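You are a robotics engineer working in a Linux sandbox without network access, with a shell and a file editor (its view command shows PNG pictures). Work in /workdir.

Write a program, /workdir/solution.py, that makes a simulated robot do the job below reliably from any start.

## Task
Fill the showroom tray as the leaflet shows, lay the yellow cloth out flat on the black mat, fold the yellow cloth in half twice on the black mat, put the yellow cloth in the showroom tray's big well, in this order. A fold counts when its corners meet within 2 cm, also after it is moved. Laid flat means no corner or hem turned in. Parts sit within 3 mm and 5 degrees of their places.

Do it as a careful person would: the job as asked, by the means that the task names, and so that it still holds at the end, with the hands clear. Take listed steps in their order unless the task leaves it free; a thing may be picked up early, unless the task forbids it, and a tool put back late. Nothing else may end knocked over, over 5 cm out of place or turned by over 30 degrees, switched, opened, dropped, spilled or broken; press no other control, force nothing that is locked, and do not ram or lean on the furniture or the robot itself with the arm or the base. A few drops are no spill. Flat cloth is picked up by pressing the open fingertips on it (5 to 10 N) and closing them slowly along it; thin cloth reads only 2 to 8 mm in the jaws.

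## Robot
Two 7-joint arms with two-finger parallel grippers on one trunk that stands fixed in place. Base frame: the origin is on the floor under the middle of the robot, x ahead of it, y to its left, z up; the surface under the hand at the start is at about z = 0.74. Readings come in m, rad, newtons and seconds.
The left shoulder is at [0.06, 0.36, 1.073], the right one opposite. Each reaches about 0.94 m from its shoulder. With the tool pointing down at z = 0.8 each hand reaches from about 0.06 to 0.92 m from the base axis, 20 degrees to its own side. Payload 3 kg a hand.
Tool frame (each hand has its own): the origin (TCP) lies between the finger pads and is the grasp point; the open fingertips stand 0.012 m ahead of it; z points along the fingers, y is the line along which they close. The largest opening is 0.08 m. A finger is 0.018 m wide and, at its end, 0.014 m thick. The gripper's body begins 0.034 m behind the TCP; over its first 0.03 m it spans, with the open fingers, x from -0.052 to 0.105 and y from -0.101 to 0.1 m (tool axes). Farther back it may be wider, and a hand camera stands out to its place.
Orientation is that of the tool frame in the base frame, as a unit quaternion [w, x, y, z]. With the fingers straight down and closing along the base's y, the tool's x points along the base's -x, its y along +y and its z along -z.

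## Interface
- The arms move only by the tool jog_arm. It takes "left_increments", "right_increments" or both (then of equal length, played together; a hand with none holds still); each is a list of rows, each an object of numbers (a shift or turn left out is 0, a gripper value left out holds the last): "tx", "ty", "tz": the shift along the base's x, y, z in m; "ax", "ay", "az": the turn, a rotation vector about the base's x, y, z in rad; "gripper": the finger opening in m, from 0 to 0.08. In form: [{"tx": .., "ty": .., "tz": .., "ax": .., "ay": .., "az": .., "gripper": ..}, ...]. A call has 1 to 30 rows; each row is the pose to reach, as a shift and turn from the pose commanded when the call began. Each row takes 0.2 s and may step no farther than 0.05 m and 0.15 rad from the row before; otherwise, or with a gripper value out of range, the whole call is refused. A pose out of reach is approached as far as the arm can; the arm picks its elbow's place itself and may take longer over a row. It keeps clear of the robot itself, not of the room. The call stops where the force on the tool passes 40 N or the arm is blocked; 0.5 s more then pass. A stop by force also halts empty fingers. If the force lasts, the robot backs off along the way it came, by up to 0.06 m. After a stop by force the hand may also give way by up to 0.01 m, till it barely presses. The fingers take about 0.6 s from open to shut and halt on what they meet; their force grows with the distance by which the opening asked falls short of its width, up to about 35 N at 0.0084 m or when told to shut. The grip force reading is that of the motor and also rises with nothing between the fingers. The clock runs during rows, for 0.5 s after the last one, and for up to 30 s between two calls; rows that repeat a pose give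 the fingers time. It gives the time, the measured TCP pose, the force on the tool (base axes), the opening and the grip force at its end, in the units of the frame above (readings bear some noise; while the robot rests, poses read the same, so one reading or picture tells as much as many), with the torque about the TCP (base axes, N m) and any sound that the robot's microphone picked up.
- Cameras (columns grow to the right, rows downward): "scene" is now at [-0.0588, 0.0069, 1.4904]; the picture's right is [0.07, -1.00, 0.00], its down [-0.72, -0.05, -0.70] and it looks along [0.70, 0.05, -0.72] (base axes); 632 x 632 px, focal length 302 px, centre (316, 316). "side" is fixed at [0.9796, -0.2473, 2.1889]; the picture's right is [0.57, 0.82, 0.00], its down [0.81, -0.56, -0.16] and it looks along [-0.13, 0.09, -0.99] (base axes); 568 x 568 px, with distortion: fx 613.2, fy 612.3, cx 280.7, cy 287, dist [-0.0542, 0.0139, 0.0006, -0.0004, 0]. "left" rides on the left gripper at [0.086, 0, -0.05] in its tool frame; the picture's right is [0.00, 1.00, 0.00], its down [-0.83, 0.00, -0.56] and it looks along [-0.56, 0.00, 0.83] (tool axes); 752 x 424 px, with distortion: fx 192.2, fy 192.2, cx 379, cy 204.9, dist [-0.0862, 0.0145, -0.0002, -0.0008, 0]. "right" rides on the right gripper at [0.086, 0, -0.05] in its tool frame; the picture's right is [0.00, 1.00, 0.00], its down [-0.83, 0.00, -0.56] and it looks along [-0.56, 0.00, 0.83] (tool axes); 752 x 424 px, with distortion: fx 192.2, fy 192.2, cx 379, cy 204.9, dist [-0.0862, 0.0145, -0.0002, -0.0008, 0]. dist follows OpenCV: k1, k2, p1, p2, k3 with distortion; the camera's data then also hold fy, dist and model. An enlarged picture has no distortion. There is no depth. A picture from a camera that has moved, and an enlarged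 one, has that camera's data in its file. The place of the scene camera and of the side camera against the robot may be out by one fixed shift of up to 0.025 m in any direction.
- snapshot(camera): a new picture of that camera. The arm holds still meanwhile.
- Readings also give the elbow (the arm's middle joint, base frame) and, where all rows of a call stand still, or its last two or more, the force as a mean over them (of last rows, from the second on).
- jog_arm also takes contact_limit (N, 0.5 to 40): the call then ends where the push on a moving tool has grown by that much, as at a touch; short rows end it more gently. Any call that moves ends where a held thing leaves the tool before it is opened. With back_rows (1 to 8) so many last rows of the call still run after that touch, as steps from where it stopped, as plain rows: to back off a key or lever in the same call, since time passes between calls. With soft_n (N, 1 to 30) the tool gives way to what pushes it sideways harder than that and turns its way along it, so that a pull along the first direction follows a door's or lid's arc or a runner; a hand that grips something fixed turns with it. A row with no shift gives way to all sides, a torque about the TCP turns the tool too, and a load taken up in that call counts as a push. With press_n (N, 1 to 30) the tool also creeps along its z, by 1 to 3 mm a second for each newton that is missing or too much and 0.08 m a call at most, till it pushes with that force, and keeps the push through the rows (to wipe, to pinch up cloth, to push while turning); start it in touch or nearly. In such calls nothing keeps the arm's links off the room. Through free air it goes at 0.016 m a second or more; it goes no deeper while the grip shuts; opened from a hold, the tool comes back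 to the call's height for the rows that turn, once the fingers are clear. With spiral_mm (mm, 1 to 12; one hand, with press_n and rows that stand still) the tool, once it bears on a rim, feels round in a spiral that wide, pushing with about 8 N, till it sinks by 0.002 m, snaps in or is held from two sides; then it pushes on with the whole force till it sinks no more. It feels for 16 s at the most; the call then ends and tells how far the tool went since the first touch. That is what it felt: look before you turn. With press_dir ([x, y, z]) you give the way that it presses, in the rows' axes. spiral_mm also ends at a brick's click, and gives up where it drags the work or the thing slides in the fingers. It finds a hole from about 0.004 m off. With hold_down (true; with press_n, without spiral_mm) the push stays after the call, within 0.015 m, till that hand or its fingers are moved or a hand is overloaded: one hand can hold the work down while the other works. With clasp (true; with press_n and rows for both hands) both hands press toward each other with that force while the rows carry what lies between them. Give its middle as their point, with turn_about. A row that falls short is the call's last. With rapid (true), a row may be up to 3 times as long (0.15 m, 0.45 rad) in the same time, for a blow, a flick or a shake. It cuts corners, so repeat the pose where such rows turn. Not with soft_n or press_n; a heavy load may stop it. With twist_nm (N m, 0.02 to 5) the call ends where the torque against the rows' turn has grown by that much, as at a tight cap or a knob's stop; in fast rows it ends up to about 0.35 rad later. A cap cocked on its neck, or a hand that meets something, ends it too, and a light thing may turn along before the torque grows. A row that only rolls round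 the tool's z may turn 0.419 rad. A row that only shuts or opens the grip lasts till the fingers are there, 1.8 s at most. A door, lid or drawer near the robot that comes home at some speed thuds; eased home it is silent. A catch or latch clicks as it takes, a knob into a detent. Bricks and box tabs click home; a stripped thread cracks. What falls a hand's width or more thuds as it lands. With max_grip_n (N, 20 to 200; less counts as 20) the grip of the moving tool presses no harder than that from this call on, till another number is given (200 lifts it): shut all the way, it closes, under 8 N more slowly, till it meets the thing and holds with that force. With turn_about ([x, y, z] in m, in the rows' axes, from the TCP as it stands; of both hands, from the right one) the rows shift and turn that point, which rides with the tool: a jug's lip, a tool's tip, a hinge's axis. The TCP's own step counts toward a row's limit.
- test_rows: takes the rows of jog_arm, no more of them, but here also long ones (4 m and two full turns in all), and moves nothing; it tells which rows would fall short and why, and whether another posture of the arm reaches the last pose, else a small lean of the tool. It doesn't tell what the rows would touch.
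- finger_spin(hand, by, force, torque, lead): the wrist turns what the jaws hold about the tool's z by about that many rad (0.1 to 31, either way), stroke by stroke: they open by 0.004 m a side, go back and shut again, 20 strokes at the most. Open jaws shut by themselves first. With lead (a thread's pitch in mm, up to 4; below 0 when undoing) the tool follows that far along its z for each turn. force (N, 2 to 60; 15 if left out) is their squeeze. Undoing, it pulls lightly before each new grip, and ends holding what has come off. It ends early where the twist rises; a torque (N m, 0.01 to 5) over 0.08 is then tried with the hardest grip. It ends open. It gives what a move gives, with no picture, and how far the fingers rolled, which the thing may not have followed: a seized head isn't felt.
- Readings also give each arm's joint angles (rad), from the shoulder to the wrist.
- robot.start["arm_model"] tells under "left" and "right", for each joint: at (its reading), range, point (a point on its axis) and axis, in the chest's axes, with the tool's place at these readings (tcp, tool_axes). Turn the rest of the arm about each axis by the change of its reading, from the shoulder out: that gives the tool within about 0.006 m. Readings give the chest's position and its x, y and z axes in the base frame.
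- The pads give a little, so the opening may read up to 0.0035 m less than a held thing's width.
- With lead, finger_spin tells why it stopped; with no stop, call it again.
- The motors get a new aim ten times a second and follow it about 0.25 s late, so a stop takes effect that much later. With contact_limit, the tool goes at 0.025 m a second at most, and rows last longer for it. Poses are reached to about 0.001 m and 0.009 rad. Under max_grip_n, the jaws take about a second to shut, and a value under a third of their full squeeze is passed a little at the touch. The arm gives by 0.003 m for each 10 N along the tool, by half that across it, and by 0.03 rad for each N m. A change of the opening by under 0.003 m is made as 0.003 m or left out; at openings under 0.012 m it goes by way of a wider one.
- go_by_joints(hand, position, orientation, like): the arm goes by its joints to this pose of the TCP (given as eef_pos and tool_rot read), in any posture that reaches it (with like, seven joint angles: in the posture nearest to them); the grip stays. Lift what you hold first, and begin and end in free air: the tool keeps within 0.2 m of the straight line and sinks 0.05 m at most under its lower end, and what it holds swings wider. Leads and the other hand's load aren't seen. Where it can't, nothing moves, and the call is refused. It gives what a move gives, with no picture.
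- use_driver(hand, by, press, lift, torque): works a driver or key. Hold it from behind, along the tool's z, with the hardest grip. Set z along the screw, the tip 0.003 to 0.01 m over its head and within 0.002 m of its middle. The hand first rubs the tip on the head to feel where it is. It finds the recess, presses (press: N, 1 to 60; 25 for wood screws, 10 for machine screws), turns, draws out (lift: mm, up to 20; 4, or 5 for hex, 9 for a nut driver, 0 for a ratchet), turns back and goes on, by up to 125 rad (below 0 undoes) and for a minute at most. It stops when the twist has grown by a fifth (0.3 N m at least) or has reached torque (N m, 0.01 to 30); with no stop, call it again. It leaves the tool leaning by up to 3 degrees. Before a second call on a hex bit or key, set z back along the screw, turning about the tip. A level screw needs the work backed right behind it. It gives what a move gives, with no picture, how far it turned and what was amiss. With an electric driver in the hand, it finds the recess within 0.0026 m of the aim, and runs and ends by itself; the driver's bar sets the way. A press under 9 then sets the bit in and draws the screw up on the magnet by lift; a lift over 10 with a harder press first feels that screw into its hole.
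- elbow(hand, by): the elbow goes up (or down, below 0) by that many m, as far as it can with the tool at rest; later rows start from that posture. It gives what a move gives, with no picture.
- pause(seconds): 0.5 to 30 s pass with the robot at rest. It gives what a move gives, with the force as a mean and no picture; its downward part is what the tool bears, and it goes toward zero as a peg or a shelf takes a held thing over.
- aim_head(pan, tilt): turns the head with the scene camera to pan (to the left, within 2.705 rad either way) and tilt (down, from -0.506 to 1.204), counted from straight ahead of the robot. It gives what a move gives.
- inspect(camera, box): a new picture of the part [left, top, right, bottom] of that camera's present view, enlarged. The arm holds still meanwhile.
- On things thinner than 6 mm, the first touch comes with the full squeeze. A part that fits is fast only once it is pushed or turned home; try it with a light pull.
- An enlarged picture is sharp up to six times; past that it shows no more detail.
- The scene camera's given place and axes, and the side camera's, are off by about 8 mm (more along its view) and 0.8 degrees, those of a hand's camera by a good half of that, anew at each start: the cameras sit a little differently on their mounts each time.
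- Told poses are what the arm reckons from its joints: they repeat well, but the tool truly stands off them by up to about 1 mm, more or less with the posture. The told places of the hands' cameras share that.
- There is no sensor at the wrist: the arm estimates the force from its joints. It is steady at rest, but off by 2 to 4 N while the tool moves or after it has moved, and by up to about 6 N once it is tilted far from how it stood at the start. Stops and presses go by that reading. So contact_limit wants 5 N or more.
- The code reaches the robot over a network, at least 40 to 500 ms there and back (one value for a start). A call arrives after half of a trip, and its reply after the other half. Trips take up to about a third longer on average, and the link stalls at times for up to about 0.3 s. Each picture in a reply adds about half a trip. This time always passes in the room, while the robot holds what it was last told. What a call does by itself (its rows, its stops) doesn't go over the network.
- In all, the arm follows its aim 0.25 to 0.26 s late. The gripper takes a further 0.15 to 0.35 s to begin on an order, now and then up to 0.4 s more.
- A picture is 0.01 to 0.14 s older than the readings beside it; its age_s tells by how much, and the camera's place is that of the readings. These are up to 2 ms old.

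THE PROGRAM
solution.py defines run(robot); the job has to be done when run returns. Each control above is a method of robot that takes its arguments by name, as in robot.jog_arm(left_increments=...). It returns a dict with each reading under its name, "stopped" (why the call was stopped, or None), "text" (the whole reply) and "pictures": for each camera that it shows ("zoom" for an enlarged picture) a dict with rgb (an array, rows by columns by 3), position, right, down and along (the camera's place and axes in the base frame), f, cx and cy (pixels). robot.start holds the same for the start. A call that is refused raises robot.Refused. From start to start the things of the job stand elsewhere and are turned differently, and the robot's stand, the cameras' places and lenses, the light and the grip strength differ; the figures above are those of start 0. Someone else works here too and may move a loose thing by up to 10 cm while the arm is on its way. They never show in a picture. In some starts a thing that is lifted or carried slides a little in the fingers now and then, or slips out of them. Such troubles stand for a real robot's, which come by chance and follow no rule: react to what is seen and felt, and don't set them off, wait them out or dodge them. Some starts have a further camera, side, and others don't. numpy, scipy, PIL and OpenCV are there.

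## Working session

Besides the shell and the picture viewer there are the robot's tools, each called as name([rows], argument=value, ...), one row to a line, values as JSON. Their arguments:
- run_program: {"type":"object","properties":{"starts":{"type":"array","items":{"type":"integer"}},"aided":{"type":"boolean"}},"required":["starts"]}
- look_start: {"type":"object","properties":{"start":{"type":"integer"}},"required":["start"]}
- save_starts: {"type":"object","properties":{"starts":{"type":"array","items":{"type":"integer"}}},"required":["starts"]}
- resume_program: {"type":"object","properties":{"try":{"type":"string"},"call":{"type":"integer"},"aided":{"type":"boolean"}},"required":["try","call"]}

Start 0 reads:
time_s: 0.0
left_eef_pos: [0.6404, 0.2072, 1.0306]
left_tool_rot: [0.001, 0.0, 1.0, 0.0]
left_ft_force: [0.0, 0.0, 0.0]
left_ft_torque: [0.0, 0.0, 0.0]
left_grip_width: 0.0799
left_grasp_force: 0.1
left_joint angles: [0.18, 0.194, 0.082, 1.927, -0.019, 1.021, 0.271]
left_elbow: [0.1981, 0.3279, 1.3671]
right_eef_pos: [0.6182, -0.2409, 1.0823]
right_tool_rot: [0.0, 0.0, 1.0, 0.0]
right_ft_force: [0.0, 0.0, 0.0]
right_ft_torque: [0.0, 0.0, 0.0]
right_grip_width: 0.0799
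right_grasp_force: 0.0
right_joint angles: [0.127, 0.061, 0.084, 1.963, -0.005, 1.117, 0.213]
right_elbow: [0.1601, -0.3399, 1.3828]
chest position: [0.0, -0.0001, 1.0731]
chest axes: [[1.0, 0.0, 0.0], [0.0, 1.0, 0.0], [0.0, 0.0, 1.0]]
head pan, tilt: [0.065, 0.799]
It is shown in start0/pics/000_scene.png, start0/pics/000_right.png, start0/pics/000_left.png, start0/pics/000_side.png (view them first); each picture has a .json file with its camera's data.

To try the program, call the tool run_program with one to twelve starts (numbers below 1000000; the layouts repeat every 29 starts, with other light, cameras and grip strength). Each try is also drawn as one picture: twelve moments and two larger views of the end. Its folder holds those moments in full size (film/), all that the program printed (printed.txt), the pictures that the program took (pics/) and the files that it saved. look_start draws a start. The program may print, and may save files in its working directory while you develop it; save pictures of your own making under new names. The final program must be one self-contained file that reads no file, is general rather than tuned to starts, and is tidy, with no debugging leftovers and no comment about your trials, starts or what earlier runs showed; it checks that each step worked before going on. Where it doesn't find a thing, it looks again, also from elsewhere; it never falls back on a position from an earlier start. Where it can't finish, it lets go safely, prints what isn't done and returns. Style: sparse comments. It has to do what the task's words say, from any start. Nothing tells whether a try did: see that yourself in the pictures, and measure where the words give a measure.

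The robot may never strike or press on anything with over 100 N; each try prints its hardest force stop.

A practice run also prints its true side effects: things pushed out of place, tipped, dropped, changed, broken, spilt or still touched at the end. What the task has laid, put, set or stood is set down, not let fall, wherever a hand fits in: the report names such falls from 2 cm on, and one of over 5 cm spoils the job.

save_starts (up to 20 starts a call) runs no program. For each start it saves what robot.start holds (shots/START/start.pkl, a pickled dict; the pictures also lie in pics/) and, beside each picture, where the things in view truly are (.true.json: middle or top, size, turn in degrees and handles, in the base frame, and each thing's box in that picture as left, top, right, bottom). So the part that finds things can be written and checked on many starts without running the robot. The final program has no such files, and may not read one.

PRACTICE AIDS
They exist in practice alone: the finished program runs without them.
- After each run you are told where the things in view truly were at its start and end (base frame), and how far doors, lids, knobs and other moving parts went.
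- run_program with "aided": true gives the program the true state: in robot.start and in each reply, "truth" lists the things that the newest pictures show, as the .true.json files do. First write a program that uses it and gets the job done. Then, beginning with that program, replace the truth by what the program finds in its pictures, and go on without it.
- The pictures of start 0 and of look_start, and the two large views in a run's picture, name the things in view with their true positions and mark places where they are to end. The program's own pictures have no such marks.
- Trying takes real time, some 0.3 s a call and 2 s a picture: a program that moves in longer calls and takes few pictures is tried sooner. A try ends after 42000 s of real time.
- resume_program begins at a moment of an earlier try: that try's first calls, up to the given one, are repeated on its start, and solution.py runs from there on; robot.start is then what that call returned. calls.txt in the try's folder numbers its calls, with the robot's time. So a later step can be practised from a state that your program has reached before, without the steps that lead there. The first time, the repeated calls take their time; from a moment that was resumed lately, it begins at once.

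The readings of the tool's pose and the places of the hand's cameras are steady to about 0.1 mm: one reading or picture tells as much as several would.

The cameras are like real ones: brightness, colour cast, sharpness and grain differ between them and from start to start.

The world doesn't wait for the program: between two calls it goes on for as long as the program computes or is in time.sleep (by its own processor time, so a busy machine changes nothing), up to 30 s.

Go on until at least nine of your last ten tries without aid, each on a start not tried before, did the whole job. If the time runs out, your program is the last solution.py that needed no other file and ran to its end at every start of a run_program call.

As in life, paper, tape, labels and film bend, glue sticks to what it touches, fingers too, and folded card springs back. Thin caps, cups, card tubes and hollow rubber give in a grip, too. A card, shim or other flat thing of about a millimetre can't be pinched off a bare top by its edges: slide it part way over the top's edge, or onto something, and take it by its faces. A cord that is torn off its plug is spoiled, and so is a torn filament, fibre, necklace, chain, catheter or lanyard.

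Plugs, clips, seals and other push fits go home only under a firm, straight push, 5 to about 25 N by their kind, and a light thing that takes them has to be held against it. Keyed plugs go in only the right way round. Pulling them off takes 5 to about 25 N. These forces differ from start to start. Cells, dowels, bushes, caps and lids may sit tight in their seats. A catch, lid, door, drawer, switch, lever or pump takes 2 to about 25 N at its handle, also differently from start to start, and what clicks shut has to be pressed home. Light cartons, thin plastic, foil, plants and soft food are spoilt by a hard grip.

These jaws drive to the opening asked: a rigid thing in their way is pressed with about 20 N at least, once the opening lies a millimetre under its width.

```bash
cd /workdir; ls -laR . | head -50; nproc; free -g; python3 -V; python3 -c "import cv2, numpy, scipy; print(cv2.__version__, numpy.__version__, scipy.__version__)"
```

```text
.:
total 16
drwxr-xr-x  4 agent agent 4096 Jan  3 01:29 .
drwxr-xr-x 22 root  root  4096 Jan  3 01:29 ..
drwxr-xr-x  2 agent agent 4096 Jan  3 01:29 pics
drwxr-xr-x  3 agent agent 4096 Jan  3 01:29 start0

./pics:
total 8
drwxr-xr-x 2 agent agent 4096 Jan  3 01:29 .
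drwxr-xr-x 4 agent agent 4096 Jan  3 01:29 ..

./start0:
total 12
drwxr-xr-x 3 agent agent 4096 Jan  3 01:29 .
drwxr-xr-x 4 agent agent 4096 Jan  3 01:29 ..
drwxr-xr-x 2 agent agent 4096 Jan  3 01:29 pics

./start0/pics:
total 1884
drwxr-xr-x 2 agent agent   4096 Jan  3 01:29 .
drwxr-xr-x 3 agent agent   4096 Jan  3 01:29 ..
-rw-r--r-- 1 agent agent    277 Jan  1  1970 000_left.json
-rw-r--r-- 1 agent agent 471004 Jan  1  1970 000_left.png
-rw-r--r-- 1 agent agent    277 Jan  1  1970 000_right.json
-rw-r--r-- 1 agent agent 370595 Jan  1  1970 000_right.png
-rw-r--r-- 1 agent agent    199 Jan  1  1970 000_scene.json
-rw-r--r-- 1 agent agent 520702 Jan  1  1970 000_scene.png
-rw-r--r-- 1 agent agent    277 Jan  1  1970 000_side.json
-rw-r--r-- 1 agent agent 536001 Jan  1  1970 000_side.png
2
               total        used        free      shared  buff/cache   available
Mem:               3           0           3           0           0           3
Swap:              0           0           0
Python 3.13.15
4.12.0 2.3.5 1.16.1
```

View /workdir/start0/pics/000_scene.png

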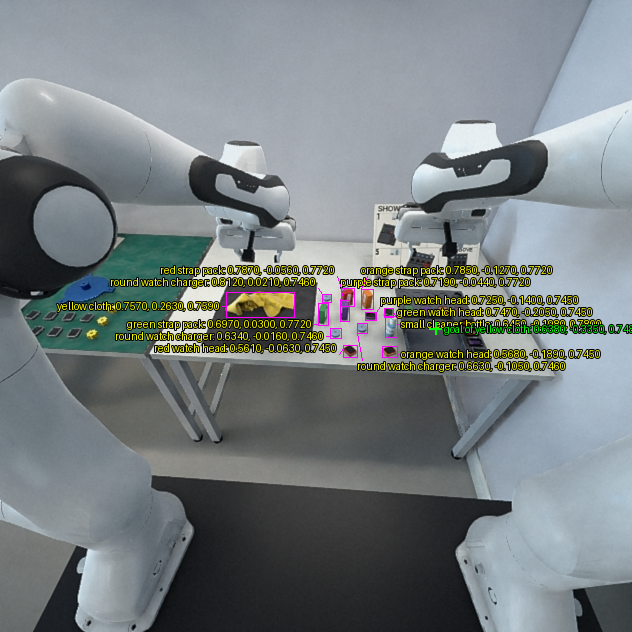

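View /workdir/start0/pics/000_right.png

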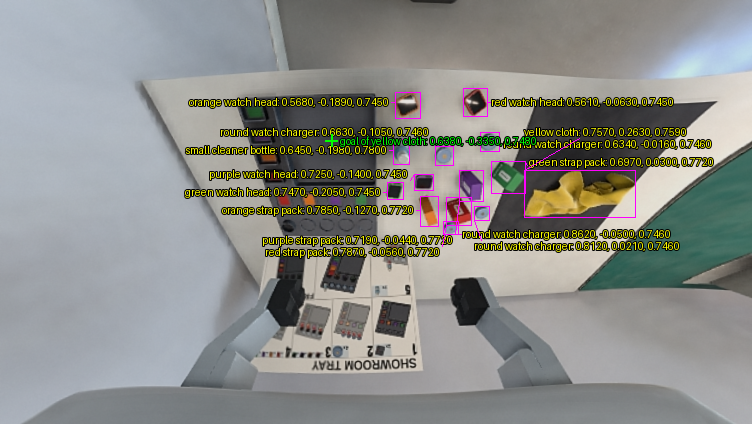

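View /workdir/start0/pics/000_left.png

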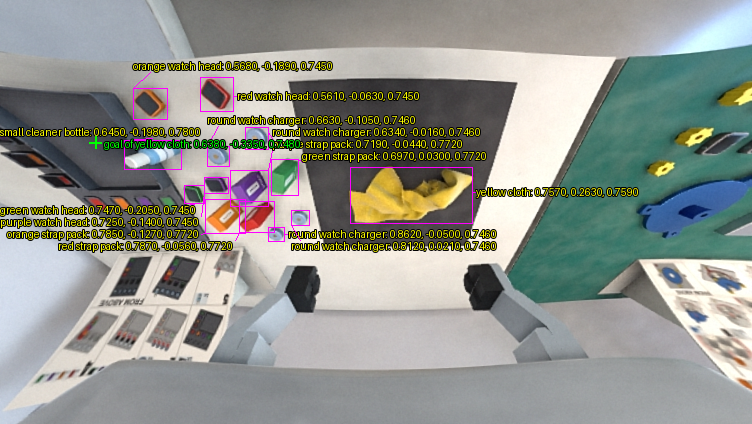

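View /workdir/start0/pics/000_side.png

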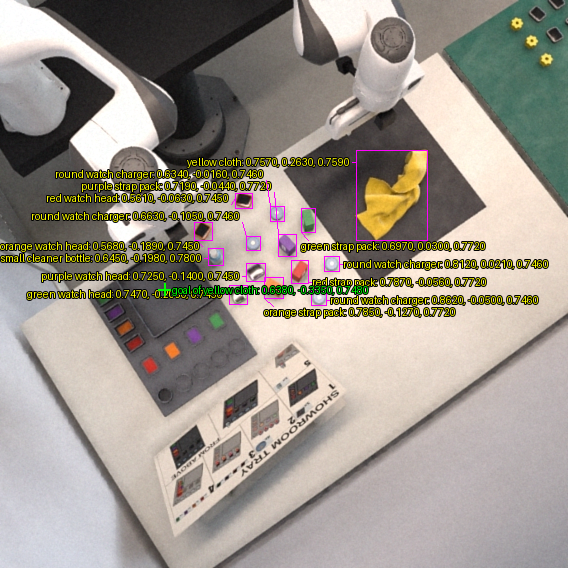

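save_starts(starts=[0,1,2,3,4,5,6,7,8,9,10,11,12,13,14,15,16,17,18,19])

```text
shots/0: start.pkl, pics/000_scene.true.json, pics/000_right.true.json, pics/000_left.true.json, pics/000_side.true.json
shots/1: start.pkl, pics/000_scene.true.json, pics/000_right.true.json, pics/000_left.true.json, pics/000_side.true.json
shots/2: start.pkl, pics/000_scene.true.json, pics/000_right.true.json, pics/000_left.true.json, pics/000_side.true.json
shots/3: start.pkl, pics/000_scene.true.json, pics/000_right.true.json, pics/000_left.true.json, pics/000_side.true.json
shots/4: start.pkl, pics/000_scene.true.json, pics/000_right.true.json, pics/000_left.true.json, pics/000_side.true.json
shots/5: start.pkl, pics/000_scene.true.json, pics/000_right.true.json, pics/000_left.true.json, pics/000_side.true.json
shots/6: start.pkl, pics/000_scene.true.json, pics/000_right.true.json, pics/000_left.true.json, pics/000_side.true.json
shots/7: start.pkl, pics/000_scene.true.json, pics/000_right.true.json, pics/000_left.true.json, pics/000_side.true.json
shots/8: start.pkl, pics/000_scene.true.json, pics/000_right.true.json, pics/000_left.true.json, pics/000_side.true.json
shots/9: start.pkl, pics/000_scene.true.json, pics/000_right.true.json, pics/000_left.true.json, pics/000_side.true.json
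shots/10: start.pkl, pics/000_scene.true.json, pics/000_right.true.json, pics/000_left.true.json, pics/000_side.true.json
shots/11: start.pkl, pics/000_scene.true.json, pics/000_right.true.json, pics/000_left.true.json, pics/000_side.true.json
shots/12: start.pkl, pics/000_scene.true.json, pics/000_right.true.json, pics/000_left.true.json, pics/000_side.true.json
shots/13: start.pkl, pics/000_scene.true.json, pics/000_right.true.json, pics/000_left.true.json, pics/000_side.true.json
shots/14: start.pkl, pics/000_scene.true.json, pics/000_right.true.json, pics/000_left.true.json, pics/000_side.true.json
shots/15: start.pkl, pics/000_scene.true.json, pics/000_right.true.json, pics/000_left.true.json, pics/000_side.true.json
shots/16: start.pkl, pics/000_scene.true.json, pics/000_right.true.json, pics/000_left.true.json, pics/000_side.true.json
shots/17: start.pkl, pics/000_scene.true.json, pics/000_right.true.json, pics/000_left.true.json, pics/000_side.true.json
shots/18: start.pkl, pics/000_scene.true.json, pics/000_right.true.json, pics/000_left.true.json, pics/000_side.true.json
shots/19: start.pkl, pics/000_scene.true.json, pics/000_right.true.json, pics/000_left.true.json, pics/000_side.true.json
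```

```bash
cd /workdir; cat start0/pics/*.json; ls -R shots | head -40
```

```text
{"position": [0.5533, 0.2078, 1.0821], "right": [-0.0006, 1.0, -0.0015], "down": [0.8261, 0.0014, 0.5636], "along": [0.5636, -0.0009, -0.8261], "f": 192.2, "cx": 379.0, "cy": 204.9, "fy": 192.2, "dist": [-0.0862, 0.0145, -0.0002, -0.0008, 0], "model": "radial", "age_s": 0.053}{"position": [0.5323, -0.2428, 1.1323], "right": [-0.0003, 1.0, -0.001], "down": [0.8269, 0.0008, 0.5625], "along": [0.5625, -0.0007, -0.8269], "f": 192.2, "cx": 379.0, "cy": 204.9, "fy": 192.2, "dist": [-0.0862, 0.0145, -0.0002, -0.0008, 0], "model": "radial", "age_s": 0.024}{"position": [-0.0588, 0.0069, 1.4904], "right": [0.0652, -0.9979, 0.0], "down": [-0.7157, -0.0468, -0.6968], "along": [0.6953, 0.0454, -0.7173], "f": 301.9, "cx": 316.0, "cy": 316.0, "age_s": 0.032}{"position": [0.9796, -0.2473, 2.1889], "right": [0.5673, 0.8235, 0.0], "down": [0.8124, -0.5597, -0.1635], "along": [-0.1347, 0.0928, -0.9865], "f": 613.2, "cx": 280.7, "cy": 287.0, "fy": 612.3, "dist": [-0.0542, 0.0139, 0.0006, -0.0004, 0], "model": "radial", "age_s": 0.105}shots:
0
1
10
11
12
13
14
15
16
17
18
19
2
3
4
5
6
7
8
9

shots/0:
pics
start.pkl

shots/0/pics:
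000_left.json
000_left.png
000_left.true.json
000_right.json
000_right.png
000_right.true.json
000_scene.json
000_scene.png
000_scene.true.json
000_side.json
000_side.png
000_side.true.json
```

save_starts(starts=[20,21,22,23,24,25,26,27,28])

```text
shots/20: start.pkl, pics/000_scene.true.json, pics/000_right.true.json, pics/000_left.true.json, pics/000_side.true.json
shots/21: start.pkl, pics/000_scene.true.json, pics/000_right.true.json, pics/000_left.true.json, pics/000_side.true.json
shots/22: start.pkl, pics/000_scene.true.json, pics/000_right.true.json, pics/000_left.true.json, pics/000_side.true.json
shots/23: start.pkl, pics/000_scene.true.json, pics/000_right.true.json, pics/000_left.true.json, pics/000_side.true.json
shots/24: start.pkl, pics/000_scene.true.json, pics/000_right.true.json, pics/000_left.true.json, pics/000_side.true.json
shots/25: start.pkl, pics/000_scene.true.json, pics/000_right.true.json, pics/000_left.true.json, pics/000_side.true.json
shots/26: start.pkl, pics/000_scene.true.json, pics/000_right.true.json, pics/000_left.true.json, pics/000_side.true.json
shots/27: start.pkl, pics/000_scene.true.json, pics/000_right.true.json, pics/000_left.true.json, pics/000_side.true.json
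shots/28: start.pkl, pics/000_scene.true.json, pics/000_right.true.json, pics/000_left.true.json, pics/000_side.true.json
```

```bash
cd /workdir; cat shots/0/pics/000_side.true.json; echo; python3 -c "
import pickle
s=pickle.load(open('shots/0/start.pkl','rb'))
for k,v in s.items():
    if k=='pictures':
        for c,p in v.items(): print(c,{a:(b if a!='rgb' else b.shape) for a,b in p.items()})
    else: print(k,repr(v))
"
```

```text
{"time_s": 0.0, "things": [{"name": "small cleaner bottle", "centre": [0.645, -0.198, 0.78], "size": [0.028, 0.028, 0.08], "yaw": -129.0, "tilt": 0, "foot_top_z": [0.74, 0.82], "box": [208, 248, 223, 265]}, {"name": "round watch charger", "centre": [0.862, -0.05, 0.746], "size": [0.034, 0.034, 0.013], "yaw": 97.0, "tilt": 0, "foot_top_z": [0.74, 0.753], "box": [311, 290, 326, 305]}, {"name": "green watch head", "centre": [0.747, -0.205, 0.745], "size": [0.033, 0.039, 0.011], "yaw": -100.0, "tilt": 0, "foot_top_z": [0.74, 0.751], "box": [229, 285, 247, 304]}, {"name": "green strap pack", "centre": [0.697, 0.03, 0.772], "size": [0.038, 0.022, 0.064], "yaw": -19.0, "tilt": 0, "foot_top_z": [0.74, 0.804], "box": [301, 208, 315, 232]}, {"name": "round watch charger", "centre": [0.663, -0.105, 0.746], "size": [0.034, 0.034, 0.013], "yaw": -9.0, "tilt": 0, "foot_top_z": [0.74, 0.753], "box": [246, 236, 260, 250]}, {"name": "purple watch head", "centre": [0.725, -0.14, 0.745], "size": [0.033, 0.039, 0.011], "yaw": -1.0, "tilt": 0, "foot_top_z": [0.74, 0.751], "box": [246, 263, 265, 281]}, {"name": "purple strap pack", "centre": [0.719, -0.044, 0.772], "size": [0.038, 0.022, 0.064], "yaw": -171.0, "tilt": 0, "foot_top_z": [0.74, 0.804], "box": [278, 234, 296, 256]}, {"name": "round watch charger", "centre": [0.812, 0.021, 0.746], "size": [0.034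, 0.034, 0.013], "yaw": 145.0, "tilt": 0, "foot_top_z": [0.74, 0.753], "box": [324, 256, 339, 271]}, {"name": "orange watch head", "centre": [0.568, -0.189, 0.745], "size": [0.033, 0.039, 0.011], "yaw": -154.0, "tilt": 0, "foot_top_z": [0.74, 0.751], "box": [194, 222, 212, 240]}, {"name": "orange strap pack", "centre": [0.785, -0.127, 0.772], "size": [0.038, 0.022, 0.064], "yaw": -156.0, "tilt": 0, "foot_top_z": [0.74, 0.804], "box": [264, 277, 283, 298]}, {"name": "round watch charger", "centre": [0.634, -0.016, 0.746], "size": [0.034, 0.034, 0.013], "yaw": -162.0, "tilt": 0, "foot_top_z": [0.74, 0.753], "box": [270, 206, 284, 221]}, {"name": "red watch head", "centre": [0.561, -0.063, 0.745], "size": [0.033, 0.039, 0.011], "yaw": 131.0, "tilt": 0, "foot_top_z": [0.74, 0.751], "box": [235, 193, 252, 208]}, {"name": "red strap pack", "centre": [0.787, -0.056, 0.772], "size": [0.038, 0.022, 0.064], "yaw": -68.0, "tilt": 0, "foot_top_z": [0.74, 0.804], "box": [291, 260, 308, 283]}, {"name": "yellow cloth", "centre": [0.757, 0.263, 0.759], "corners": [[0.731, 0.367, 0.743], [0.71, 0.378, 0.753], [0.747, 0.14, 0.743], [0.825, 0.144, 0.744]], "top_z": 0.806, "own_corners": [[0.731, 0.367, 0.743], [0.724, 0.287, 0.743], [0.747, 0.14, 0.743], [0.69, 0.222, 0.756]], "lies_open": 0.25, "box": [356, 150, 427, 240]}, {"name": "black mat", "top": [0.73, 0.24, 0.742], "size": [0.36, 0.36], "yaw": -90.0}, {"name": "showroom tray's big well", "top": [0.638, -0.335, 0.748], "size": [0.174, 0.17], "yaw": -90.0}]}
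stopped None
text 'time_s: 0.0\nleft_eef_pos: [0.6404, 0.2072, 1.0306]\nleft_tool_rot: [0.001, 0.0, 1.0, 0.0]\nleft_ft_force: [0.0, 0.0, 0.0]\nleft_ft_torque: [0.0, 0.0, 0.0]\nleft_grip_width: 0.0799\nleft_grasp_force: 0.1\nleft_joint angles: [0.18, 0.194, 0.082, 1.927, -0.019, 1.021, 0.271]\nleft_elbow: [0.1981, 0.3279, 1.3671]\nright_eef_pos: [0.6182, -0.2409, 1.0823]\nright_tool_rot: [0.0, 0.0, 1.0, 0.0]\nright_ft_force: [0.0, 0.0, 0.0]\nright_ft_torque: [0.0, 0.0, 0.0]\nright_grip_width: 0.0799\nright_grasp_force: 0.0\nright_joint angles: [0.127, 0.061, 0.084, 1.963, -0.005, 1.117, 0.213]\nright_elbow: [0.1601, -0.3399, 1.3828]\nchest position: [0.0, -0.0001, 1.0731]\nchest axes: [[1.0, 0.0, 0.0], [0.0, 1.0, 0.0], [0.0, 0.0, 1.0]]\nhead pan, tilt: [0.065, 0.799]'
time_s 0.0
left_eef_pos [0.6404, 0.2072, 1.0306]
left_tool_rot [0.001, 0.0, 1.0, 0.0]
left_ft_force [0.0, 0.0, 0.0]
left_ft_torque [0.0, 0.0, 0.0]
left_grip_width 0.0799
left_grasp_force 0.1
left_joint angles [0.18, 0.194, 0.082, 1.927, -0.019, 1.021, 0.271]
left_elbow [0.1981, 0.3279, 1.3671]
right_eef_pos [0.6182, -0.2409, 1.0823]
right_tool_rot [0.0, 0.0, 1.0, 0.0]
right_ft_force [0.0, 0.0, 0.0]
right_ft_torque [0.0, 0.0, 0.0]
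right_grip_width 0.0799
right_grasp_force 0.0
right_joint angles [0.127, 0.061, 0.084, 1.963, -0.005, 1.117, 0.213]
right_elbow [0.1601, -0.3399, 1.3828]
chest position [0.0, -0.0001, 1.0731]
chest axes [[1.0, 0.0, 0.0], [0.0, 1.0, 0.0], [0.0, 0.0, 1.0]]
head pan, tilt [0.065, 0.799]
scene {'position': array([-0.0588,  0.0069,  1.4904]), 'right': array([ 0.0652, -0.9979,  0.    ]), 'down': array([-0.7157, -0.0468, -0.6968]), 'along': array([ 0.6953,  0.0454, -0.7173]), 'f': 301.9, 'cx': 316.0, 'cy': 316.0, 'age_s': 0.032, 'rgb': (632, 632, 3)}
right {'position': array([ 0.5323, -0.2428,  1.1323]), 'right': array([-3.e-04,  1.e+00, -1.e-03]), 'down': array([8.269e-01, 8.000e-04, 5.625e-01]), 'along': array([ 5.625e-01, -7.000e-04, -8.269e-01]), 'f': 192.2, 'cx': 379.0, 'cy': 204.9, 'fy': 192.2, 'dist': array([-0.0862,  0.0145, -0.0002, -0.0008,  0.    ]), 'model': 'radial', 'age_s': 0.024, 'rgb': (424, 752, 3)}
left {'position': array([0.5533, 0.2078, 1.0821]), 'right': array([-6.0e-04,  1.0e+00, -1.5e-03]), 'down': array([0.8261, 0.0014, 0.5636]), 'along': array([ 0.5636, -0.0009, -0.8261]), 'f': 192.2, 'cx': 379.0, 'cy': 204.9, 'fy': 192.2, 'dist': array([-0.0862,  0.0145, -0.0002, -0.0008,  0.    ]), 'model': 'radial', 'age_s': 0.053, 'rgb': (424, 752, 3)}
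side {'position': array([ 0.9796, -0.2473,  2.1889]), 'right': array([0.5673, 0.8235, 0.    ]), 'down': array([ 0.8124, -0.5597, -0.1635]), 'along': array([-0.1347,  0.0928, -0.9865]), 'f': 613.2, 'cx': 280.7, 'cy': 287.0, 'fy': 612.3, 'dist': array([-0.0542,  0.0139,  0.0006, -0.0004,  0.    ]), 'model': 'radial', 'age_s': 0.105, 'rgb': (568, 568, 3)}
arm_model {'left': {'at': [0.17942, 0.19303, 0.08255, 1.92702, -0.01868, 1.02102, 0.27088], 'range': [[-2.86234, 2.86234], [-1.72788, 1.72788], [-2.86234, 2.86234], [0.10472, 3.03687], [-2.86234, 2.86234], [-0.57596, 3.12414], [-3.64774, 2.07694]], 'point': [[0.06, 0.36, 0.0], [0.06, 0.36, 0.0], [0.1196, 0.3492, 0.3101], [0.1978, 0.3281, 0.2944], [0.5555, 0.2307, 0.1646], [0.5555, 0.2307, 0.1646], [0.6404, 0.2072, 0.0577]], 'axis': [[0.0, 0.0, -1.0], [0.1785, 0.9839, 0.0], [-0.1887, 0.0342, -0.9814], [0.2574, 0.9662, -0.0158], [-0.8224, 0.2277, 0.5213], [0.2669, 0.9637, 0.0001], [-0.0013, 0.0002, 1.0]], 'slides': [False, False, False, False, False, False, False], 'tcp': [0.6406, 0.2071, -0.0423], 'tool_axes': [[-1.0, -0.0008, -0.0013], [-0.0008, 1.0, -0.0002], [0.0013, -0.0002, -1.0]]}, 'right': {'at': [0.12758, 0.06091, 0.08412, 1.96367, -0.00576, 1.11736, 0.21345], 'range': [[-2.86234, 2.86234], [-1.72788, 1.72788], [-2.86234, 2.86234], [0.10472, 3.03687], [-2.86234, 2.86234], [-0.57596, 3.12414], [-3.64774, 2.07694]], 'point': [[0.06, -0.36, 0.0], [0.06, -0.36, 0.0], [0.0791, -0.3575, 0.3154], [0.1596, -0.3402, 0.3104], [0.5323, -0.2596, 0.2163], [0.5323, -0.2596, 0.2163], [0.6183, -0.2409, 0.1093]], 'axis': [[0.0, 0.0, 1.0], [-0.1273, 0.9919, 0.0], [0.0604, 0.0078, 0.9981], [-0.2101, 0.9777, 0.0051], [0.8784, 0.191, -0.4382], [-0.2125, 0.9772, 0.0], [-0.0001, 0.0, -1.0]], 'slides': [False, False, False, False, False, False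, False], 'tcp': [0.6183, -0.2409, 0.0093], 'tool_axes': [[-1.0, -0.0007, 0.0001], [-0.0007, 1.0, 0.0], [-0.0001, 0.0, -1.0]]}}
```

```bash
cd /workdir; mkdir -p tmp dev; cat > dev/summ.py <<'E'
import json,glob,pickle,numpy as np
for s in range(29):
    st=pickle.load(open(f'shots/{s}/start.pkl','rb'))
    th={}
    for f in glob.glob(f'shots/{s}/pics/*.true.json'):
        for t in json.load(open(f))['things']:
            th[(t['name'],tuple(t.get('centre',t.get('top'))))]=t
    print('==',s,list(st['pictures']),st['left_eef_pos'],st['right_eef_pos'],st['chest position'],[ (c,p['rgb'].shape,p['f']) for c,p in st['pictures'].items()])
    for k,t in sorted(th.items()):
        print('  ',t['name'],k[1],t.get('size'),t.get('yaw'),t.get('tilt'),t.get('own_corners',''),t.get('lies_open',''))
E
python3 dev/summ.py > tmp/summ.txt; head -120 tmp/summ.txt; grep -h "==" tmp/summ.txt
```

```text
== 0 ['scene', 'right', 'left', 'side'] [0.6404, 0.2072, 1.0306] [0.6182, -0.2409, 1.0823] [0.0, -0.0001, 1.0731] [('scene', (632, 632, 3), 301.9), ('right', (424, 752, 3), 192.2), ('left', (424, 752, 3), 192.2), ('side', (568, 568, 3), 613.2)]
   black mat (0.73, 0.24, 0.742) [0.36, 0.36] -90.0 None  
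   green strap pack (0.697, 0.03, 0.772) [0.038, 0.022, 0.064] -19.0 0  
   green watch head (0.747, -0.205, 0.745) [0.033, 0.039, 0.011] -100.0 0  
   orange strap pack (0.785, -0.127, 0.772) [0.038, 0.022, 0.064] -156.0 0  
   orange watch head (0.568, -0.189, 0.745) [0.033, 0.039, 0.011] -154.0 0  
   purple strap pack (0.719, -0.044, 0.772) [0.038, 0.022, 0.064] -171.0 0  
   purple watch head (0.725, -0.14, 0.745) [0.033, 0.039, 0.011] -1.0 0  
   red strap pack (0.787, -0.056, 0.772) [0.038, 0.022, 0.064] -68.0 0  
   red watch head (0.561, -0.063, 0.745) [0.033, 0.039, 0.011] 131.0 0  
   round watch charger (0.634, -0.016, 0.746) [0.034, 0.034, 0.013] -162.0 0  
   round watch charger (0.663, -0.105, 0.746) [0.034, 0.034, 0.013] -9.0 0  
   round watch charger (0.812, 0.021, 0.746) [0.034, 0.034, 0.013] 145.0 0  
   round watch charger (0.862, -0.05, 0.746) [0.034, 0.034, 0.013] 97.0 0  
   showroom tray's big well (0.638, -0.335, 0.748) [0.174, 0.17] -90.0 None  
   small cleaner bottle (0.645, -0.198, 0.78) [0.028, 0.028, 0.08] -129.0 0  
   yellow cloth (0.757, 0.263, 0.759) None None None [[0.731, 0.367, 0.743], [0.724, 0.287, 0.743], [0.747, 0.14, 0.743], [0.69, 0.222, 0.756]] 0.25
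== 1 ['scene', 'right', 'left', 'side'] [0.4878, 0.2333, 1.0272] [0.5403, -0.2133, 0.9954] [0.0002, -0.0001, 1.0728] [('scene', (632, 632, 3), 309.5), ('right', (424, 752, 3), 192.2), ('left', (424, 752, 3), 192.2), ('side', (568, 568, 3), 711.4)]
   black mat (0.73, 0.29, 0.742) [0.36, 0.36] -90.0 None  
   green strap pack (0.742, -0.014, 0.772) [0.038, 0.022, 0.064] -132.0 0  
   green watch head (0.709, -0.142, 0.745) [0.033, 0.039, 0.011] -85.0 0  
   orange strap pack (0.863, -0.132, 0.772) [0.038, 0.022, 0.064] 0.0 0  
   orange watch head (0.645, -0.025, 0.745) [0.033, 0.039, 0.011] 94.0 0  
   purple strap pack (0.59, 0.061, 0.772) [0.038, 0.022, 0.064] -162.0 0  
   purple watch head (0.871, -0.069, 0.745) [0.033, 0.039, 0.011] -19.0 0  
   red strap pack (0.539, 0.065, 0.772) [0.038, 0.022, 0.064] -93.0 0  
   red watch head (0.603, -0.156, 0.745) [0.033, 0.039, 0.011] -119.0 0  
   round watch charger (0.561, -0.092, 0.746) [0.034, 0.034, 0.013] 47.0 0  
   round watch charger (0.632, -0.087, 0.746) [0.034, 0.034, 0.013] -157.0 0  
   round watch charger (0.767, 0.049, 0.746) [0.034, 0.034, 0.013] -39.0 0  
   round watch charger (0.832, 0.011, 0.746) [0.034, 0.034, 0.013] 148.0 0  
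   showroom tray's big well (0.638, -0.285, 0.748) [0.174, 0.17] -90.0 None  
   small cleaner bottle (0.679, 0.065, 0.78) [0.028, 0.028, 0.08] 163.0 0  
   yellow cloth (0.74, 0.292, 0.757) None None None [[0.699, 0.39, 0.743], [0.716, 0.303, 0.744], [0.758, 0.149, 0.743], [0.662, 0.289, 0.746]] 0.28
== 2 ['scene', 'right', 'left', 'side'] [0.5693, 0.3086, 1.0842] [0.5438, -0.2428, 1.0882] [0.0001, -0.0002, 1.0729] [('scene', (632, 632, 3), 303.6), ('right', (424, 752, 3), 192.2), ('left', (424, 752, 3), 192.2), ('side', (568, 568, 3), 530.4)]
   black mat (0.78, 0.24, 0.742) [0.36, 0.36] -90.0 None  
   green strap pack (0.827, -0.135, 0.772) [0.038, 0.022, 0.064] -6.0 0  
   green watch head (0.739, -0.189, 0.745) [0.033, 0.039, 0.011] -66.0 0  
   orange strap pack (0.813, -0.076, 0.772) [0.038, 0.022, 0.064] -42.0 0  
   orange watch head (0.587, -0.002, 0.745) [0.033, 0.039, 0.011] 110.0 0  
   purple strap pack (0.698, -0.002, 0.772) [0.038, 0.022, 0.064] 73.0 0  
   purple watch head (0.907, -0.109, 0.745) [0.033, 0.039, 0.011] -22.0 0  
   red strap pack (0.754, -0.027, 0.772) [0.038, 0.022, 0.064] -106.0 0  
   red watch head (0.829, 0.014, 0.745) [0.033, 0.039, 0.011] 110.0 0  
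   round watch charger (0.641, -0.091, 0.746) [0.034, 0.034, 0.013] -127.0 0  
   round watch charger (0.646, -0.157, 0.746) [0.034, 0.034, 0.013] -91.0 0  
   round watch charger (0.751, -0.104, 0.746) [0.034, 0.034, 0.013] 109.0 0  
   round watch charger (0.841, -0.205, 0.746) [0.034, 0.034, 0.013] 114.0 0  
   showroom tray's big well (0.688, -0.335, 0.748) [0.174, 0.17] -90.0 None  
   small cleaner bottle (0.648, 0.009, 0.78) [0.028, 0.028, 0.08] -90.0 0  
   yellow cloth (0.786, 0.245, 0.761) None None None [[0.817, 0.328, 0.743], [0.79, 0.24, 0.743], [0.709, 0.143, 0.743], [0.723, 0.296, 0.744]] 0.28
== 3 ['scene', 'right', 'left', 'side'] [0.5796, 0.1465, 1.0724] [0.5018, -0.3636, 1.0404] [-0.0001, 0.0001, 1.073] [('scene', (632, 632, 3), 287.7), ('right', (424, 752, 3), 192.2), ('left', (424, 752, 3), 192.2), ('side', (568, 568, 3), 479.8)]
   black mat (0.78, 0.14, 0.742) [0.36, 0.36] -90.0 None  
   green strap pack (0.76, -0.129, 0.772) [0.038, 0.022, 0.064] 174.0 0  
   green watch head (0.769, -0.3, 0.745) [0.033, 0.039, 0.011] -76.0 0  
   orange strap pack (0.924, -0.305, 0.772) [0.038, 0.022, 0.064] 92.0 0  
   orange watch head (0.812, -0.18, 0.745) [0.033, 0.039, 0.011] 79.0 0  
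   purple strap pack (0.65, -0.225, 0.772) [0.038, 0.022, 0.064] -36.0 0  
   purple watch head (0.878, -0.3, 0.745) [0.033, 0.039, 0.011] -2.0 0  
   red strap pack (0.826, -0.116, 0.772) [0.038, 0.022, 0.064] -77.0 0  
   red watch head (0.598, -0.158, 0.745) [0.033, 0.039, 0.011] -95.0 0  
   round watch charger (0.664, -0.283, 0.746) [0.034, 0.034, 0.013] 71.0 0  
   round watch charger (0.699, -0.114, 0.746) [0.034, 0.034, 0.013] 104.0 0  
   round watch charger (0.833, -0.244, 0.746) [0.034, 0.034, 0.013] -59.0 0  
   round watch charger (0.91, -0.195, 0.746) [0.034, 0.034, 0.013] 9.0 0  
   showroom tray's big well (0.688, -0.435, 0.748) [0.174, 0.17] -90.0 None  
   small cleaner bottle (0.714, -0.177, 0.78) [0.028, 0.028, 0.08] 123.0 0  
   yellow cloth (0.739, 0.133, 0.761) None None None [[0.773, 0.215, 0.743], [0.738, 0.133, 0.743], [0.673, 0.02, 0.743], [0.699, 0.187, 0.745]] 0.25
== 4 ['scene', 'right', 'left', 'side'] [0.467, 0.2497, 1.0698] [0.4974, -0.195, 1.0729] [0.0001, 0.0003, 1.073] [('scene', (632, 632, 3), 309.5), ('right', (424, 752, 3), 192.2), ('left', (424, 752, 3), 192.2), ('side', (568, 568, 3), 540.2)]
   black mat (0.73, 0.24, 0.742) [0.36, 0.36] -90.0 None  
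   green strap pack (0.76, -0.044, 0.772) [0.038, 0.022, 0.064] 175.0 0  
   green watch head (0.722, -0.16, 0.745) [0.033, 0.039, 0.011] -65.0 0  
   orange strap pack (0.823, -0.197, 0.772) [0.038, 0.022, 0.064] 28.0 0  
   orange watch head (0.644, -0.181, 0.745) [0.033, 0.039, 0.011] 4.0 0  
   purple strap pack (0.772, 0.011, 0.772) [0.038, 0.022, 0.064] -96.0 0  
   purple watch head (0.585, -0.11, 0.745) [0.033, 0.039, 0.011] 81.0 0  
   red strap pack (0.651, -0.103, 0.772) [0.038, 0.022, 0.064] -28.0 0  
   red watch head (0.842, -0.123, 0.745) [0.033, 0.039, 0.011] -14.0 0  
   round watch charger (0.543, -0.195, 0.746) [0.034, 0.034, 0.013] -93.0 0  
   round watch charger (0.57, 0.005, 0.746) [0.034, 0.034, 0.013] 158.0 0  
   round watch charger (0.666, -0.039, 0.746) [0.034, 0.034, 0.013] -144.0 0  
   round watch charger (0.871, -0.038, 0.746) [0.034, 0.034, 0.013] -129.0 0  
   showroom tray's big well (0.638, -0.335, 0.748) [0.174, 0.17] -90.0 None  
   small cleaner bottle (0.65, 0.018, 0.78) [0.028, 0.028, 0.08] -12.0 0  
   yellow cloth (0.761, 0.232, 0.762) None None None [[0.765, 0.32, 0.743], [0.759, 0.231, 0.743], [0.727, 0.109, 0.743], [0.701, 0.264, 0.743]] 0.25
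== 5 ['scene', 'right', 'left', 'side'] [0.5857, 0.3612, 1.0425] [0.565, -0.2457, 1.0875] [-0.0002, 0.0, 1.0731] [('scene', (632, 632, 3), 244.1), ('right', (424, 752, 3), 192.2), ('left', (424, 752, 3), 192.2), ('side', (568, 568, 3), 529.9)]
   black mat (0.73, 0.29, 0.742) [0.36, 0.36] -90.0 None  
   green strap pack (0.686, -0.083, 0.772) [0.038, 0.022, 0.064] 87.0 0  
   green watch head (0.74, -0.127, 0.745) [0.033, 0.039, 0.011] -86.0 0  
   orange strap pack (0.775, -0.001, 0.772) [0.038, 0.022, 0.064] 31.0 0  
   orange watch head (0.558, -0.137, 0.745) [0.033, 0.039, 0.011] -86.0 0  
   purple strap pack (0.841, 0.002, 0.772) [0.038, 0.022, 0.064] -88.0 0  
   purple watch head (0.629, -0.125, 0.745) [0.033, 0.039, 0.011] 177.0 0  
   red strap pack (0.812, -0.113, 0.772) [0.038, 0.022, 0.064] 106.0 0  
   red watch head (0.876, -0.127, 0.745) [0.033, 0.039, 0.011] 87.0 0  
   round watch charger (0.559, 0.064, 0.746) [0.034, 0.034, 0.013] -28.0 0  
   round watch charger (0.572, -0.066, 0.746) [0.034, 0.034, 0.013] 121.0 0  
   round watch charger (0.62, 0.021, 0.746) [0.034, 0.034, 0.013] -17.0 0  
   round watch charger (0.682, -0.016, 0.746) [0.034, 0.034, 0.013] 125.0 0  
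   showroom tray's big well (0.638, -0.285, 0.748) [0.174, 0.17] -90.0 None  
   small cleaner bottle (0.69, 0.039, 0.78) [0.028, 0.028, 0.08] -2.0 0  
   yellow cloth (0.713, 0.288, 0.758) None None None [[0.732, 0.367, 0.743], [0.719, 0.275, 0.743], [0.65, 0.158, 0.743], [0.661, 0.35, 0.755]] 0.3
== 6 ['scene', 'right', 'left', 'side'] [0.546, 0.1576, 1.043] [0.445, -0.2727, 1.033] [0.0001, -0.0002, 1.073] [('scene', (632, 632, 3), 240.2), ('right', (424, 752, 3), 192.2), ('left', (424, 752, 3), 192.2), ('side', (568, 568, 3), 518.3)]
   black mat (0.73, 0.19, 0.742) [0.36, 0.36] -90.0 None  
   green strap pack (0.619, -0.041, 0.772) [0.038, 0.022, 0.064] 58.0 0  
   green watch head (0.697, -0.251, 0.745) [0.033, 0.039, 0.011] -60.0 0  
   orange strap pack (0.592, -0.116, 0.772) [0.038, 0.022, 0.064] -109.0 0  
   orange watch head (0.561, -0.233, 0.745) [0.033, 0.039, 0.011] -67.0 0  
   purple strap pack (0.592, -0.173, 0.772) [0.038, 0.022, 0.064] -26.0 0  
   purple watch head (0.758, -0.251, 0.745) [0.033, 0.039, 0.011] -84.0 0  
   red strap pack (0.855, -0.043, 0.772) [0.038, 0.022, 0.064] 50.0 0  
   red watch head (0.902, -0.203, 0.745) [0.033, 0.039, 0.011] -11.0 0  
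   round watch charger (0.56, -0.032, 0.746) [0.034, 0.034, 0.013] 36.0 0  
   round watch charger (0.71, -0.178, 0.746) [0.034, 0.034, 0.013] 35.0 0  
   round watch charger (0.74, -0.037, 0.746) [0.034, 0.034, 0.013] 90.0 0  
   round watch charger (0.846, -0.129, 0.746) [0.034, 0.034, 0.013] -1.0 0  
   showroom tray's big well (0.638, -0.385, 0.748) [0.174, 0.17] -90.0 None  
   small cleaner bottle (0.754, -0.111, 0.78) [0.028, 0.028, 0.08] 4.0 0  
   yellow cloth (0.659, 0.204, 0.757) None None None [[0.702, 0.307, 0.743], [0.677, 0.217, 0.742], [0.602, 0.062, 0.743], [0.58, 0.235, 0.747]] 0.28
== 7 ['scene', 'right', 'left', 'side'] [0.6519, 0.1846, 0.9905] [0.5197, -0.2287, 1.0147] [-0.0, -0.0, 1.0731] [('scene', (632, 632, 3), 269.3), ('right', (424, 752, 3), 192.2), ('left', (424, 752, 3), 192.2), ('side', (568, 568, 3), 495.9)]
== 0 ['scene', 'right', 'left', 'side'] [0.6404, 0.2072, 1.0306] [0.6182, -0.2409, 1.0823] [0.0, -0.0001, 1.0731] [('scene', (632, 632, 3), 301.9), ('right', (424, 752, 3), 192.2), ('left', (424, 752, 3), 192.2), ('side', (568, 568, 3), 613.2)]
== 1 ['scene', 'right', 'left', 'side'] [0.4878, 0.2333, 1.0272] [0.5403, -0.2133, 0.9954] [0.0002, -0.0001, 1.0728] [('scene', (632, 632, 3), 309.5), ('right', (424, 752, 3), 192.2), ('left', (424, 752, 3), 192.2), ('side', (568, 568, 3), 711.4)]
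== 2 ['scene', 'right', 'left', 'side'] [0.5693, 0.3086, 1.0842] [0.5438, -0.2428, 1.0882] [0.0001, -0.0002, 1.0729] [('scene', (632, 632, 3), 303.6), ('right', (424, 752, 3), 192.2), ('left', (424, 752, 3), 192.2), ('side', (568, 568, 3), 530.4)]
== 3 ['scene', 'right', 'left', 'side'] [0.5796, 0.1465, 1.0724] [0.5018, -0.3636, 1.0404] [-0.0001, 0.0001, 1.073] [('scene', (632, 632, 3), 287.7), ('right', (424, 752, 3), 192.2), ('left', (424, 752, 3), 192.2), ('side', (568, 568, 3), 479.8)]
== 4 ['scene', 'right', 'left', 'side'] [0.467, 0.2497, 1.0698] [0.4974, -0.195, 1.0729] [0.0001, 0.0003, 1.073] [('scene', (632, 632, 3), 309.5), ('right', (424, 752, 3), 192.2), ('left', (424, 752, 3), 192.2), ('side', (568, 568, 3), 540.2)]
== 5 ['scene', 'right', 'left', 'side'] [0.5857, 0.3612, 1.0425] [0.565, -0.2457, 1.0875] [-0.0002, 0.0, 1.0731] [('scene', (632, 632, 3), 244.1), ('right', (424, 752, 3), 192.2), ('left', (424, 752, 3), 192.2), ('side', (568, 568, 3), 529.9)]
== 6 ['scene', 'right', 'left', 'side'] [0.546, 0.1576, 1.043] [0.445, -0.2727, 1.033] [0.0001, -0.0002, 1.073] [('scene', (632, 632, 3), 240.2), ('right', (424, 752, 3), 192.2), ('left', (424, 752, 3), 192.2), ('side', (568, 568, 3), 518.3)]
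== 7 ['scene', 'right', 'left', 'side'] [0.6519, 0.1846, 0.9905] [0.5197, -0.2287, 1.0147] [-0.0, -0.0, 1.0731] [('scene', (632, 632, 3), 269.3), ('right', (424, 752, 3), 192.2), ('left', (424, 752, 3), 192.2), ('side', (568, 568, 3), 495.9)]
== 8 ['scene', 'right', 'left', 'side'] [0.503, 0.158, 1.033] [0.6055, -0.321, 1.0074] [0.0001, 0.0001, 1.0729] [('scene', (632, 632, 3), 279.3), ('right', (424, 752, 3), 192.2), ('left', (424, 752, 3), 192.2), ('side', (568, 568, 3), 484.3)]
== 9 ['scene', 'right', 'left', 'side'] [0.6204, 0.3186, 1.0392] [0.4781, -0.1918, 1.0134] [-0.0001, -0.0002, 1.0731] [('scene', (632, 632, 3), 262.7), ('right', (424, 752, 3), 192.2), ('left', (424, 752, 3), 192.2), ('side', (568, 568, 3), 511.7)]
== 10 ['scene', 'right', 'left', 'side'] [0.5452, 0.3554, 1.0089] [0.5808, -0.168, 1.0891] [0.0, 0.0001, 1.0732] [('scene', (632, 632, 3), 319.3), ('right', (424, 752, 3), 192.2), ('left', (424, 752, 3), 192.2), ('side', (568, 568, 3), 678.4)]
== 11 ['scene', 'right', 'left', 'side'] [0.468, 0.2128, 0.9961] [0.4821, -0.1782, 1.0132] [-0.0001, -0.0001, 1.0729] [('scene', (632, 632, 3), 328.5), ('right', (424, 752, 3), 192.2), ('left', (424, 752, 3), 192.2), ('side', (568, 568, 3), 457.0)]
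== 12 ['scene', 'right', 'left', 'side'] [0.5215, 0.2198, 1.0673] [0.6021, -0.2447, 1.0905] [0.0, 0.0001, 1.073] [('scene', (632, 632, 3), 239.1), ('right', (424, 752, 3), 192.2), ('left', (424, 752, 3), 192.2), ('side', (568, 568, 3), 469.1)]
== 13 ['scene', 'right', 'left', 'side'] [0.652, 0.2242, 0.9938] [0.5362, -0.2449, 1.0104] [0.0002, -0.0001, 1.0731] [('scene', (632, 632, 3), 310.8), ('right', (424, 752, 3), 192.2), ('left', (424, 752, 3), 192.2), ('side', (568, 568, 3), 423.0)]
== 14 ['scene', 'right', 'left', 'side'] [0.484, 0.225, 0.9961] [0.6039, -0.3227, 1.0716] [0.0001, 0.0002, 1.0729] [('scene', (632, 632, 3), 316.8), ('right', (424, 752, 3), 192.2), ('left', (424, 752, 3), 192.2), ('side', (568, 568, 3), 536.5)]
== 15 ['scene', 'right', 'left', 'side'] [0.5794, 0.355, 1.0747] [0.5154, -0.0969, 1.0641] [-0.0, -0.0001, 1.073] [('scene', (632, 632, 3), 281.9), ('right', (424, 752, 3), 192.2), ('left', (424, 752, 3), 192.2), ('side', (568, 568, 3), 508.3)]
== 16 ['scene', 'right', 'left', 'side'] [0.6439, 0.2349, 1.045] [0.6222, -0.2799, 1.043] [-0.0, -0.0002, 1.0729] [('scene', (632, 632, 3), 286.4), ('right', (424, 752, 3), 192.2), ('left', (424, 752, 3), 192.2), ('side', (568, 568, 3), 461.1)]
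== 17 ['scene', 'right', 'left', 'side'] [0.53, 0.1612, 1.0798] [0.5059, -0.2351, 1.0149] [0.0001, 0.0, 1.073] [('scene', (632, 632, 3), 267.7), ('right', (424, 752, 3), 192.2), ('left', (424, 752, 3), 192.2), ('side', (568, 568, 3), 547.5)]
== 18 ['scene', 'right', 'left', 'side'] [0.552, 0.2064, 1.0046] [0.6084, -0.1811, 1.0652] [-0.0001, 0.0002, 1.0731] [('scene', (632, 632, 3), 268.5), ('right', (424, 752, 3), 192.2), ('left', (424, 752, 3), 192.2), ('side', (568, 568, 3), 472.4)]
== 19 ['scene', 'right', 'left', 'side'] [0.5511, 0.1595, 0.981] [0.5667, -0.3229, 1.0882] [0.0001, -0.0001, 1.0731] [('scene', (632, 632, 3), 235.7), ('right', (424, 752, 3), 192.2), ('left', (424, 752, 3), 192.2), ('side', (568, 568, 3), 555.9)]
== 20 ['scene', 'right', 'left', 'side'] [0.5414, 0.2489, 1.0787] [0.4984, -0.1775, 1.0869] [-0.0001, -0.0002, 1.073] [('scene', (632, 632, 3), 241.7), ('right', (424, 752, 3), 192.2), ('left', (424, 752, 3), 192.2), ('side', (568, 568, 3), 501.0)]
== 21 ['scene', 'right', 'left', 'side'] [0.5829, 0.2931, 0.9828] [0.5169, -0.2012, 1.0678] [0.0001, 0.0, 1.0732] [('scene', (632, 632, 3), 279.0), ('right', (424, 752, 3), 192.2), ('left', (424, 752, 3), 192.2), ('side', (568, 568, 3), 561.8)]
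== 22 ['scene', 'right', 'left', 'side'] [0.6047, 0.3192, 1.0504] [0.615, -0.2498, 1.0297] [-0.0001, 0.0001, 1.073] [('scene', (632, 632, 3), 325.4), ('right', (424, 752, 3), 192.2), ('left', (424, 752, 3), 192.2), ('side', (568, 568, 3), 424.7)]
== 23 ['scene', 'right', 'left', 'side'] [0.4661, 0.2359, 1.0477] [0.4949, -0.1845, 1.0233] [-0.0, 0.0001, 1.073] [('scene', (632, 632, 3), 246.1), ('right', (424, 752, 3), 192.2), ('left', (424, 752, 3), 192.2), ('side', (568, 568, 3), 476.0)]
== 24 ['scene', 'right', 'left', 'side'] [0.5293, 0.1223, 1.0154] [0.4387, -0.309, 1.0192] [0.0001, 0.0001, 1.0731] [('scene', (632, 632, 3), 306.5), ('right', (424, 752, 3), 192.2), ('left', (424, 752, 3), 192.2), ('side', (568, 568, 3), 446.4)]
== 25 ['scene', 'right', 'left', 'side'] [0.5234, 0.1535, 1.0155] [0.5416, -0.3276, 1.0501] [0.0001, 0.0001, 1.0731] [('scene', (632, 632, 3), 321.2), ('right', (424, 752, 3), 192.2), ('left', (424, 752, 3), 192.2), ('side', (568, 568, 3), 503.4)]
== 26 ['scene', 'right', 'left', 'side'] [0.5519, 0.2456, 1.0855] [0.539, -0.2106, 0.9907] [-0.0001, -0.0, 1.0731] [('scene', (632, 632, 3), 245.5), ('right', (424, 752, 3), 192.2), ('left', (424, 752, 3), 192.2), ('side', (568, 568, 3), 441.1)]
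== 27 ['scene', 'right', 'left', 'side'] [0.6623, 0.2079, 1.0688] [0.5396, -0.233, 1.0727] [0.0002, -0.0001, 1.0731] [('scene', (632, 632, 3), 308.1), ('right', (424, 752, 3), 192.2), ('left', (424, 752, 3), 192.2), ('side', (568, 568, 3), 486.7)]
== 28 ['scene', 'right', 'left', 'side'] [0.5689, 0.2425, 1.0254] [0.5314, -0.1525, 1.0693] [-0.0001, 0.0001, 1.073] [('scene', (632, 632, 3), 240.7), ('right', (424, 752, 3), 192.2), ('left', (424, 752, 3), 192.2), ('side', (568, 568, 3), 465.2)]
```

```bash
cd /workdir; cat > dev/mont.py <<'E'
import sys,cv2,numpy as np
def mont(files,out,cols,w,crop=None):
    ims=[]
    for f in files:
        im=cv2.imread(f) if isinstance(f,str) else f
        if crop: im=im[crop[1]:crop[3],crop[0]:crop[2]]
        h=int(im.shape[0]*w/im.shape[1]); ims.append(cv2.resize(im,(w,h),interpolation=cv2.INTER_AREA if w<im.shape[1] else cv2.INTER_CUBIC))
    H=max(i.shape[0] for i in ims)
    rows=(len(ims)+cols-1)//cols
    M=np.zeros((rows*H,cols*w,3),np.uint8)
    for k,i in enumerate(ims):
        M[k//cols*H:k//cols*H+i.shape[0],k%cols*w:k%cols*w+w]=i
    cv2.imwrite(out,M)
if __name__=='__main__':
    mont(sys.argv[4:],sys.argv[1],int(sys.argv[2]),int(sys.argv[3]))
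E
python3 dev/mont.py tmp/m1.png 4 480 $(for i in 1 2 3 4 5 6 7 8 9 10 11 12; do echo shots/$i/pics/000_side.png; done)
```

```text
(no output)
```

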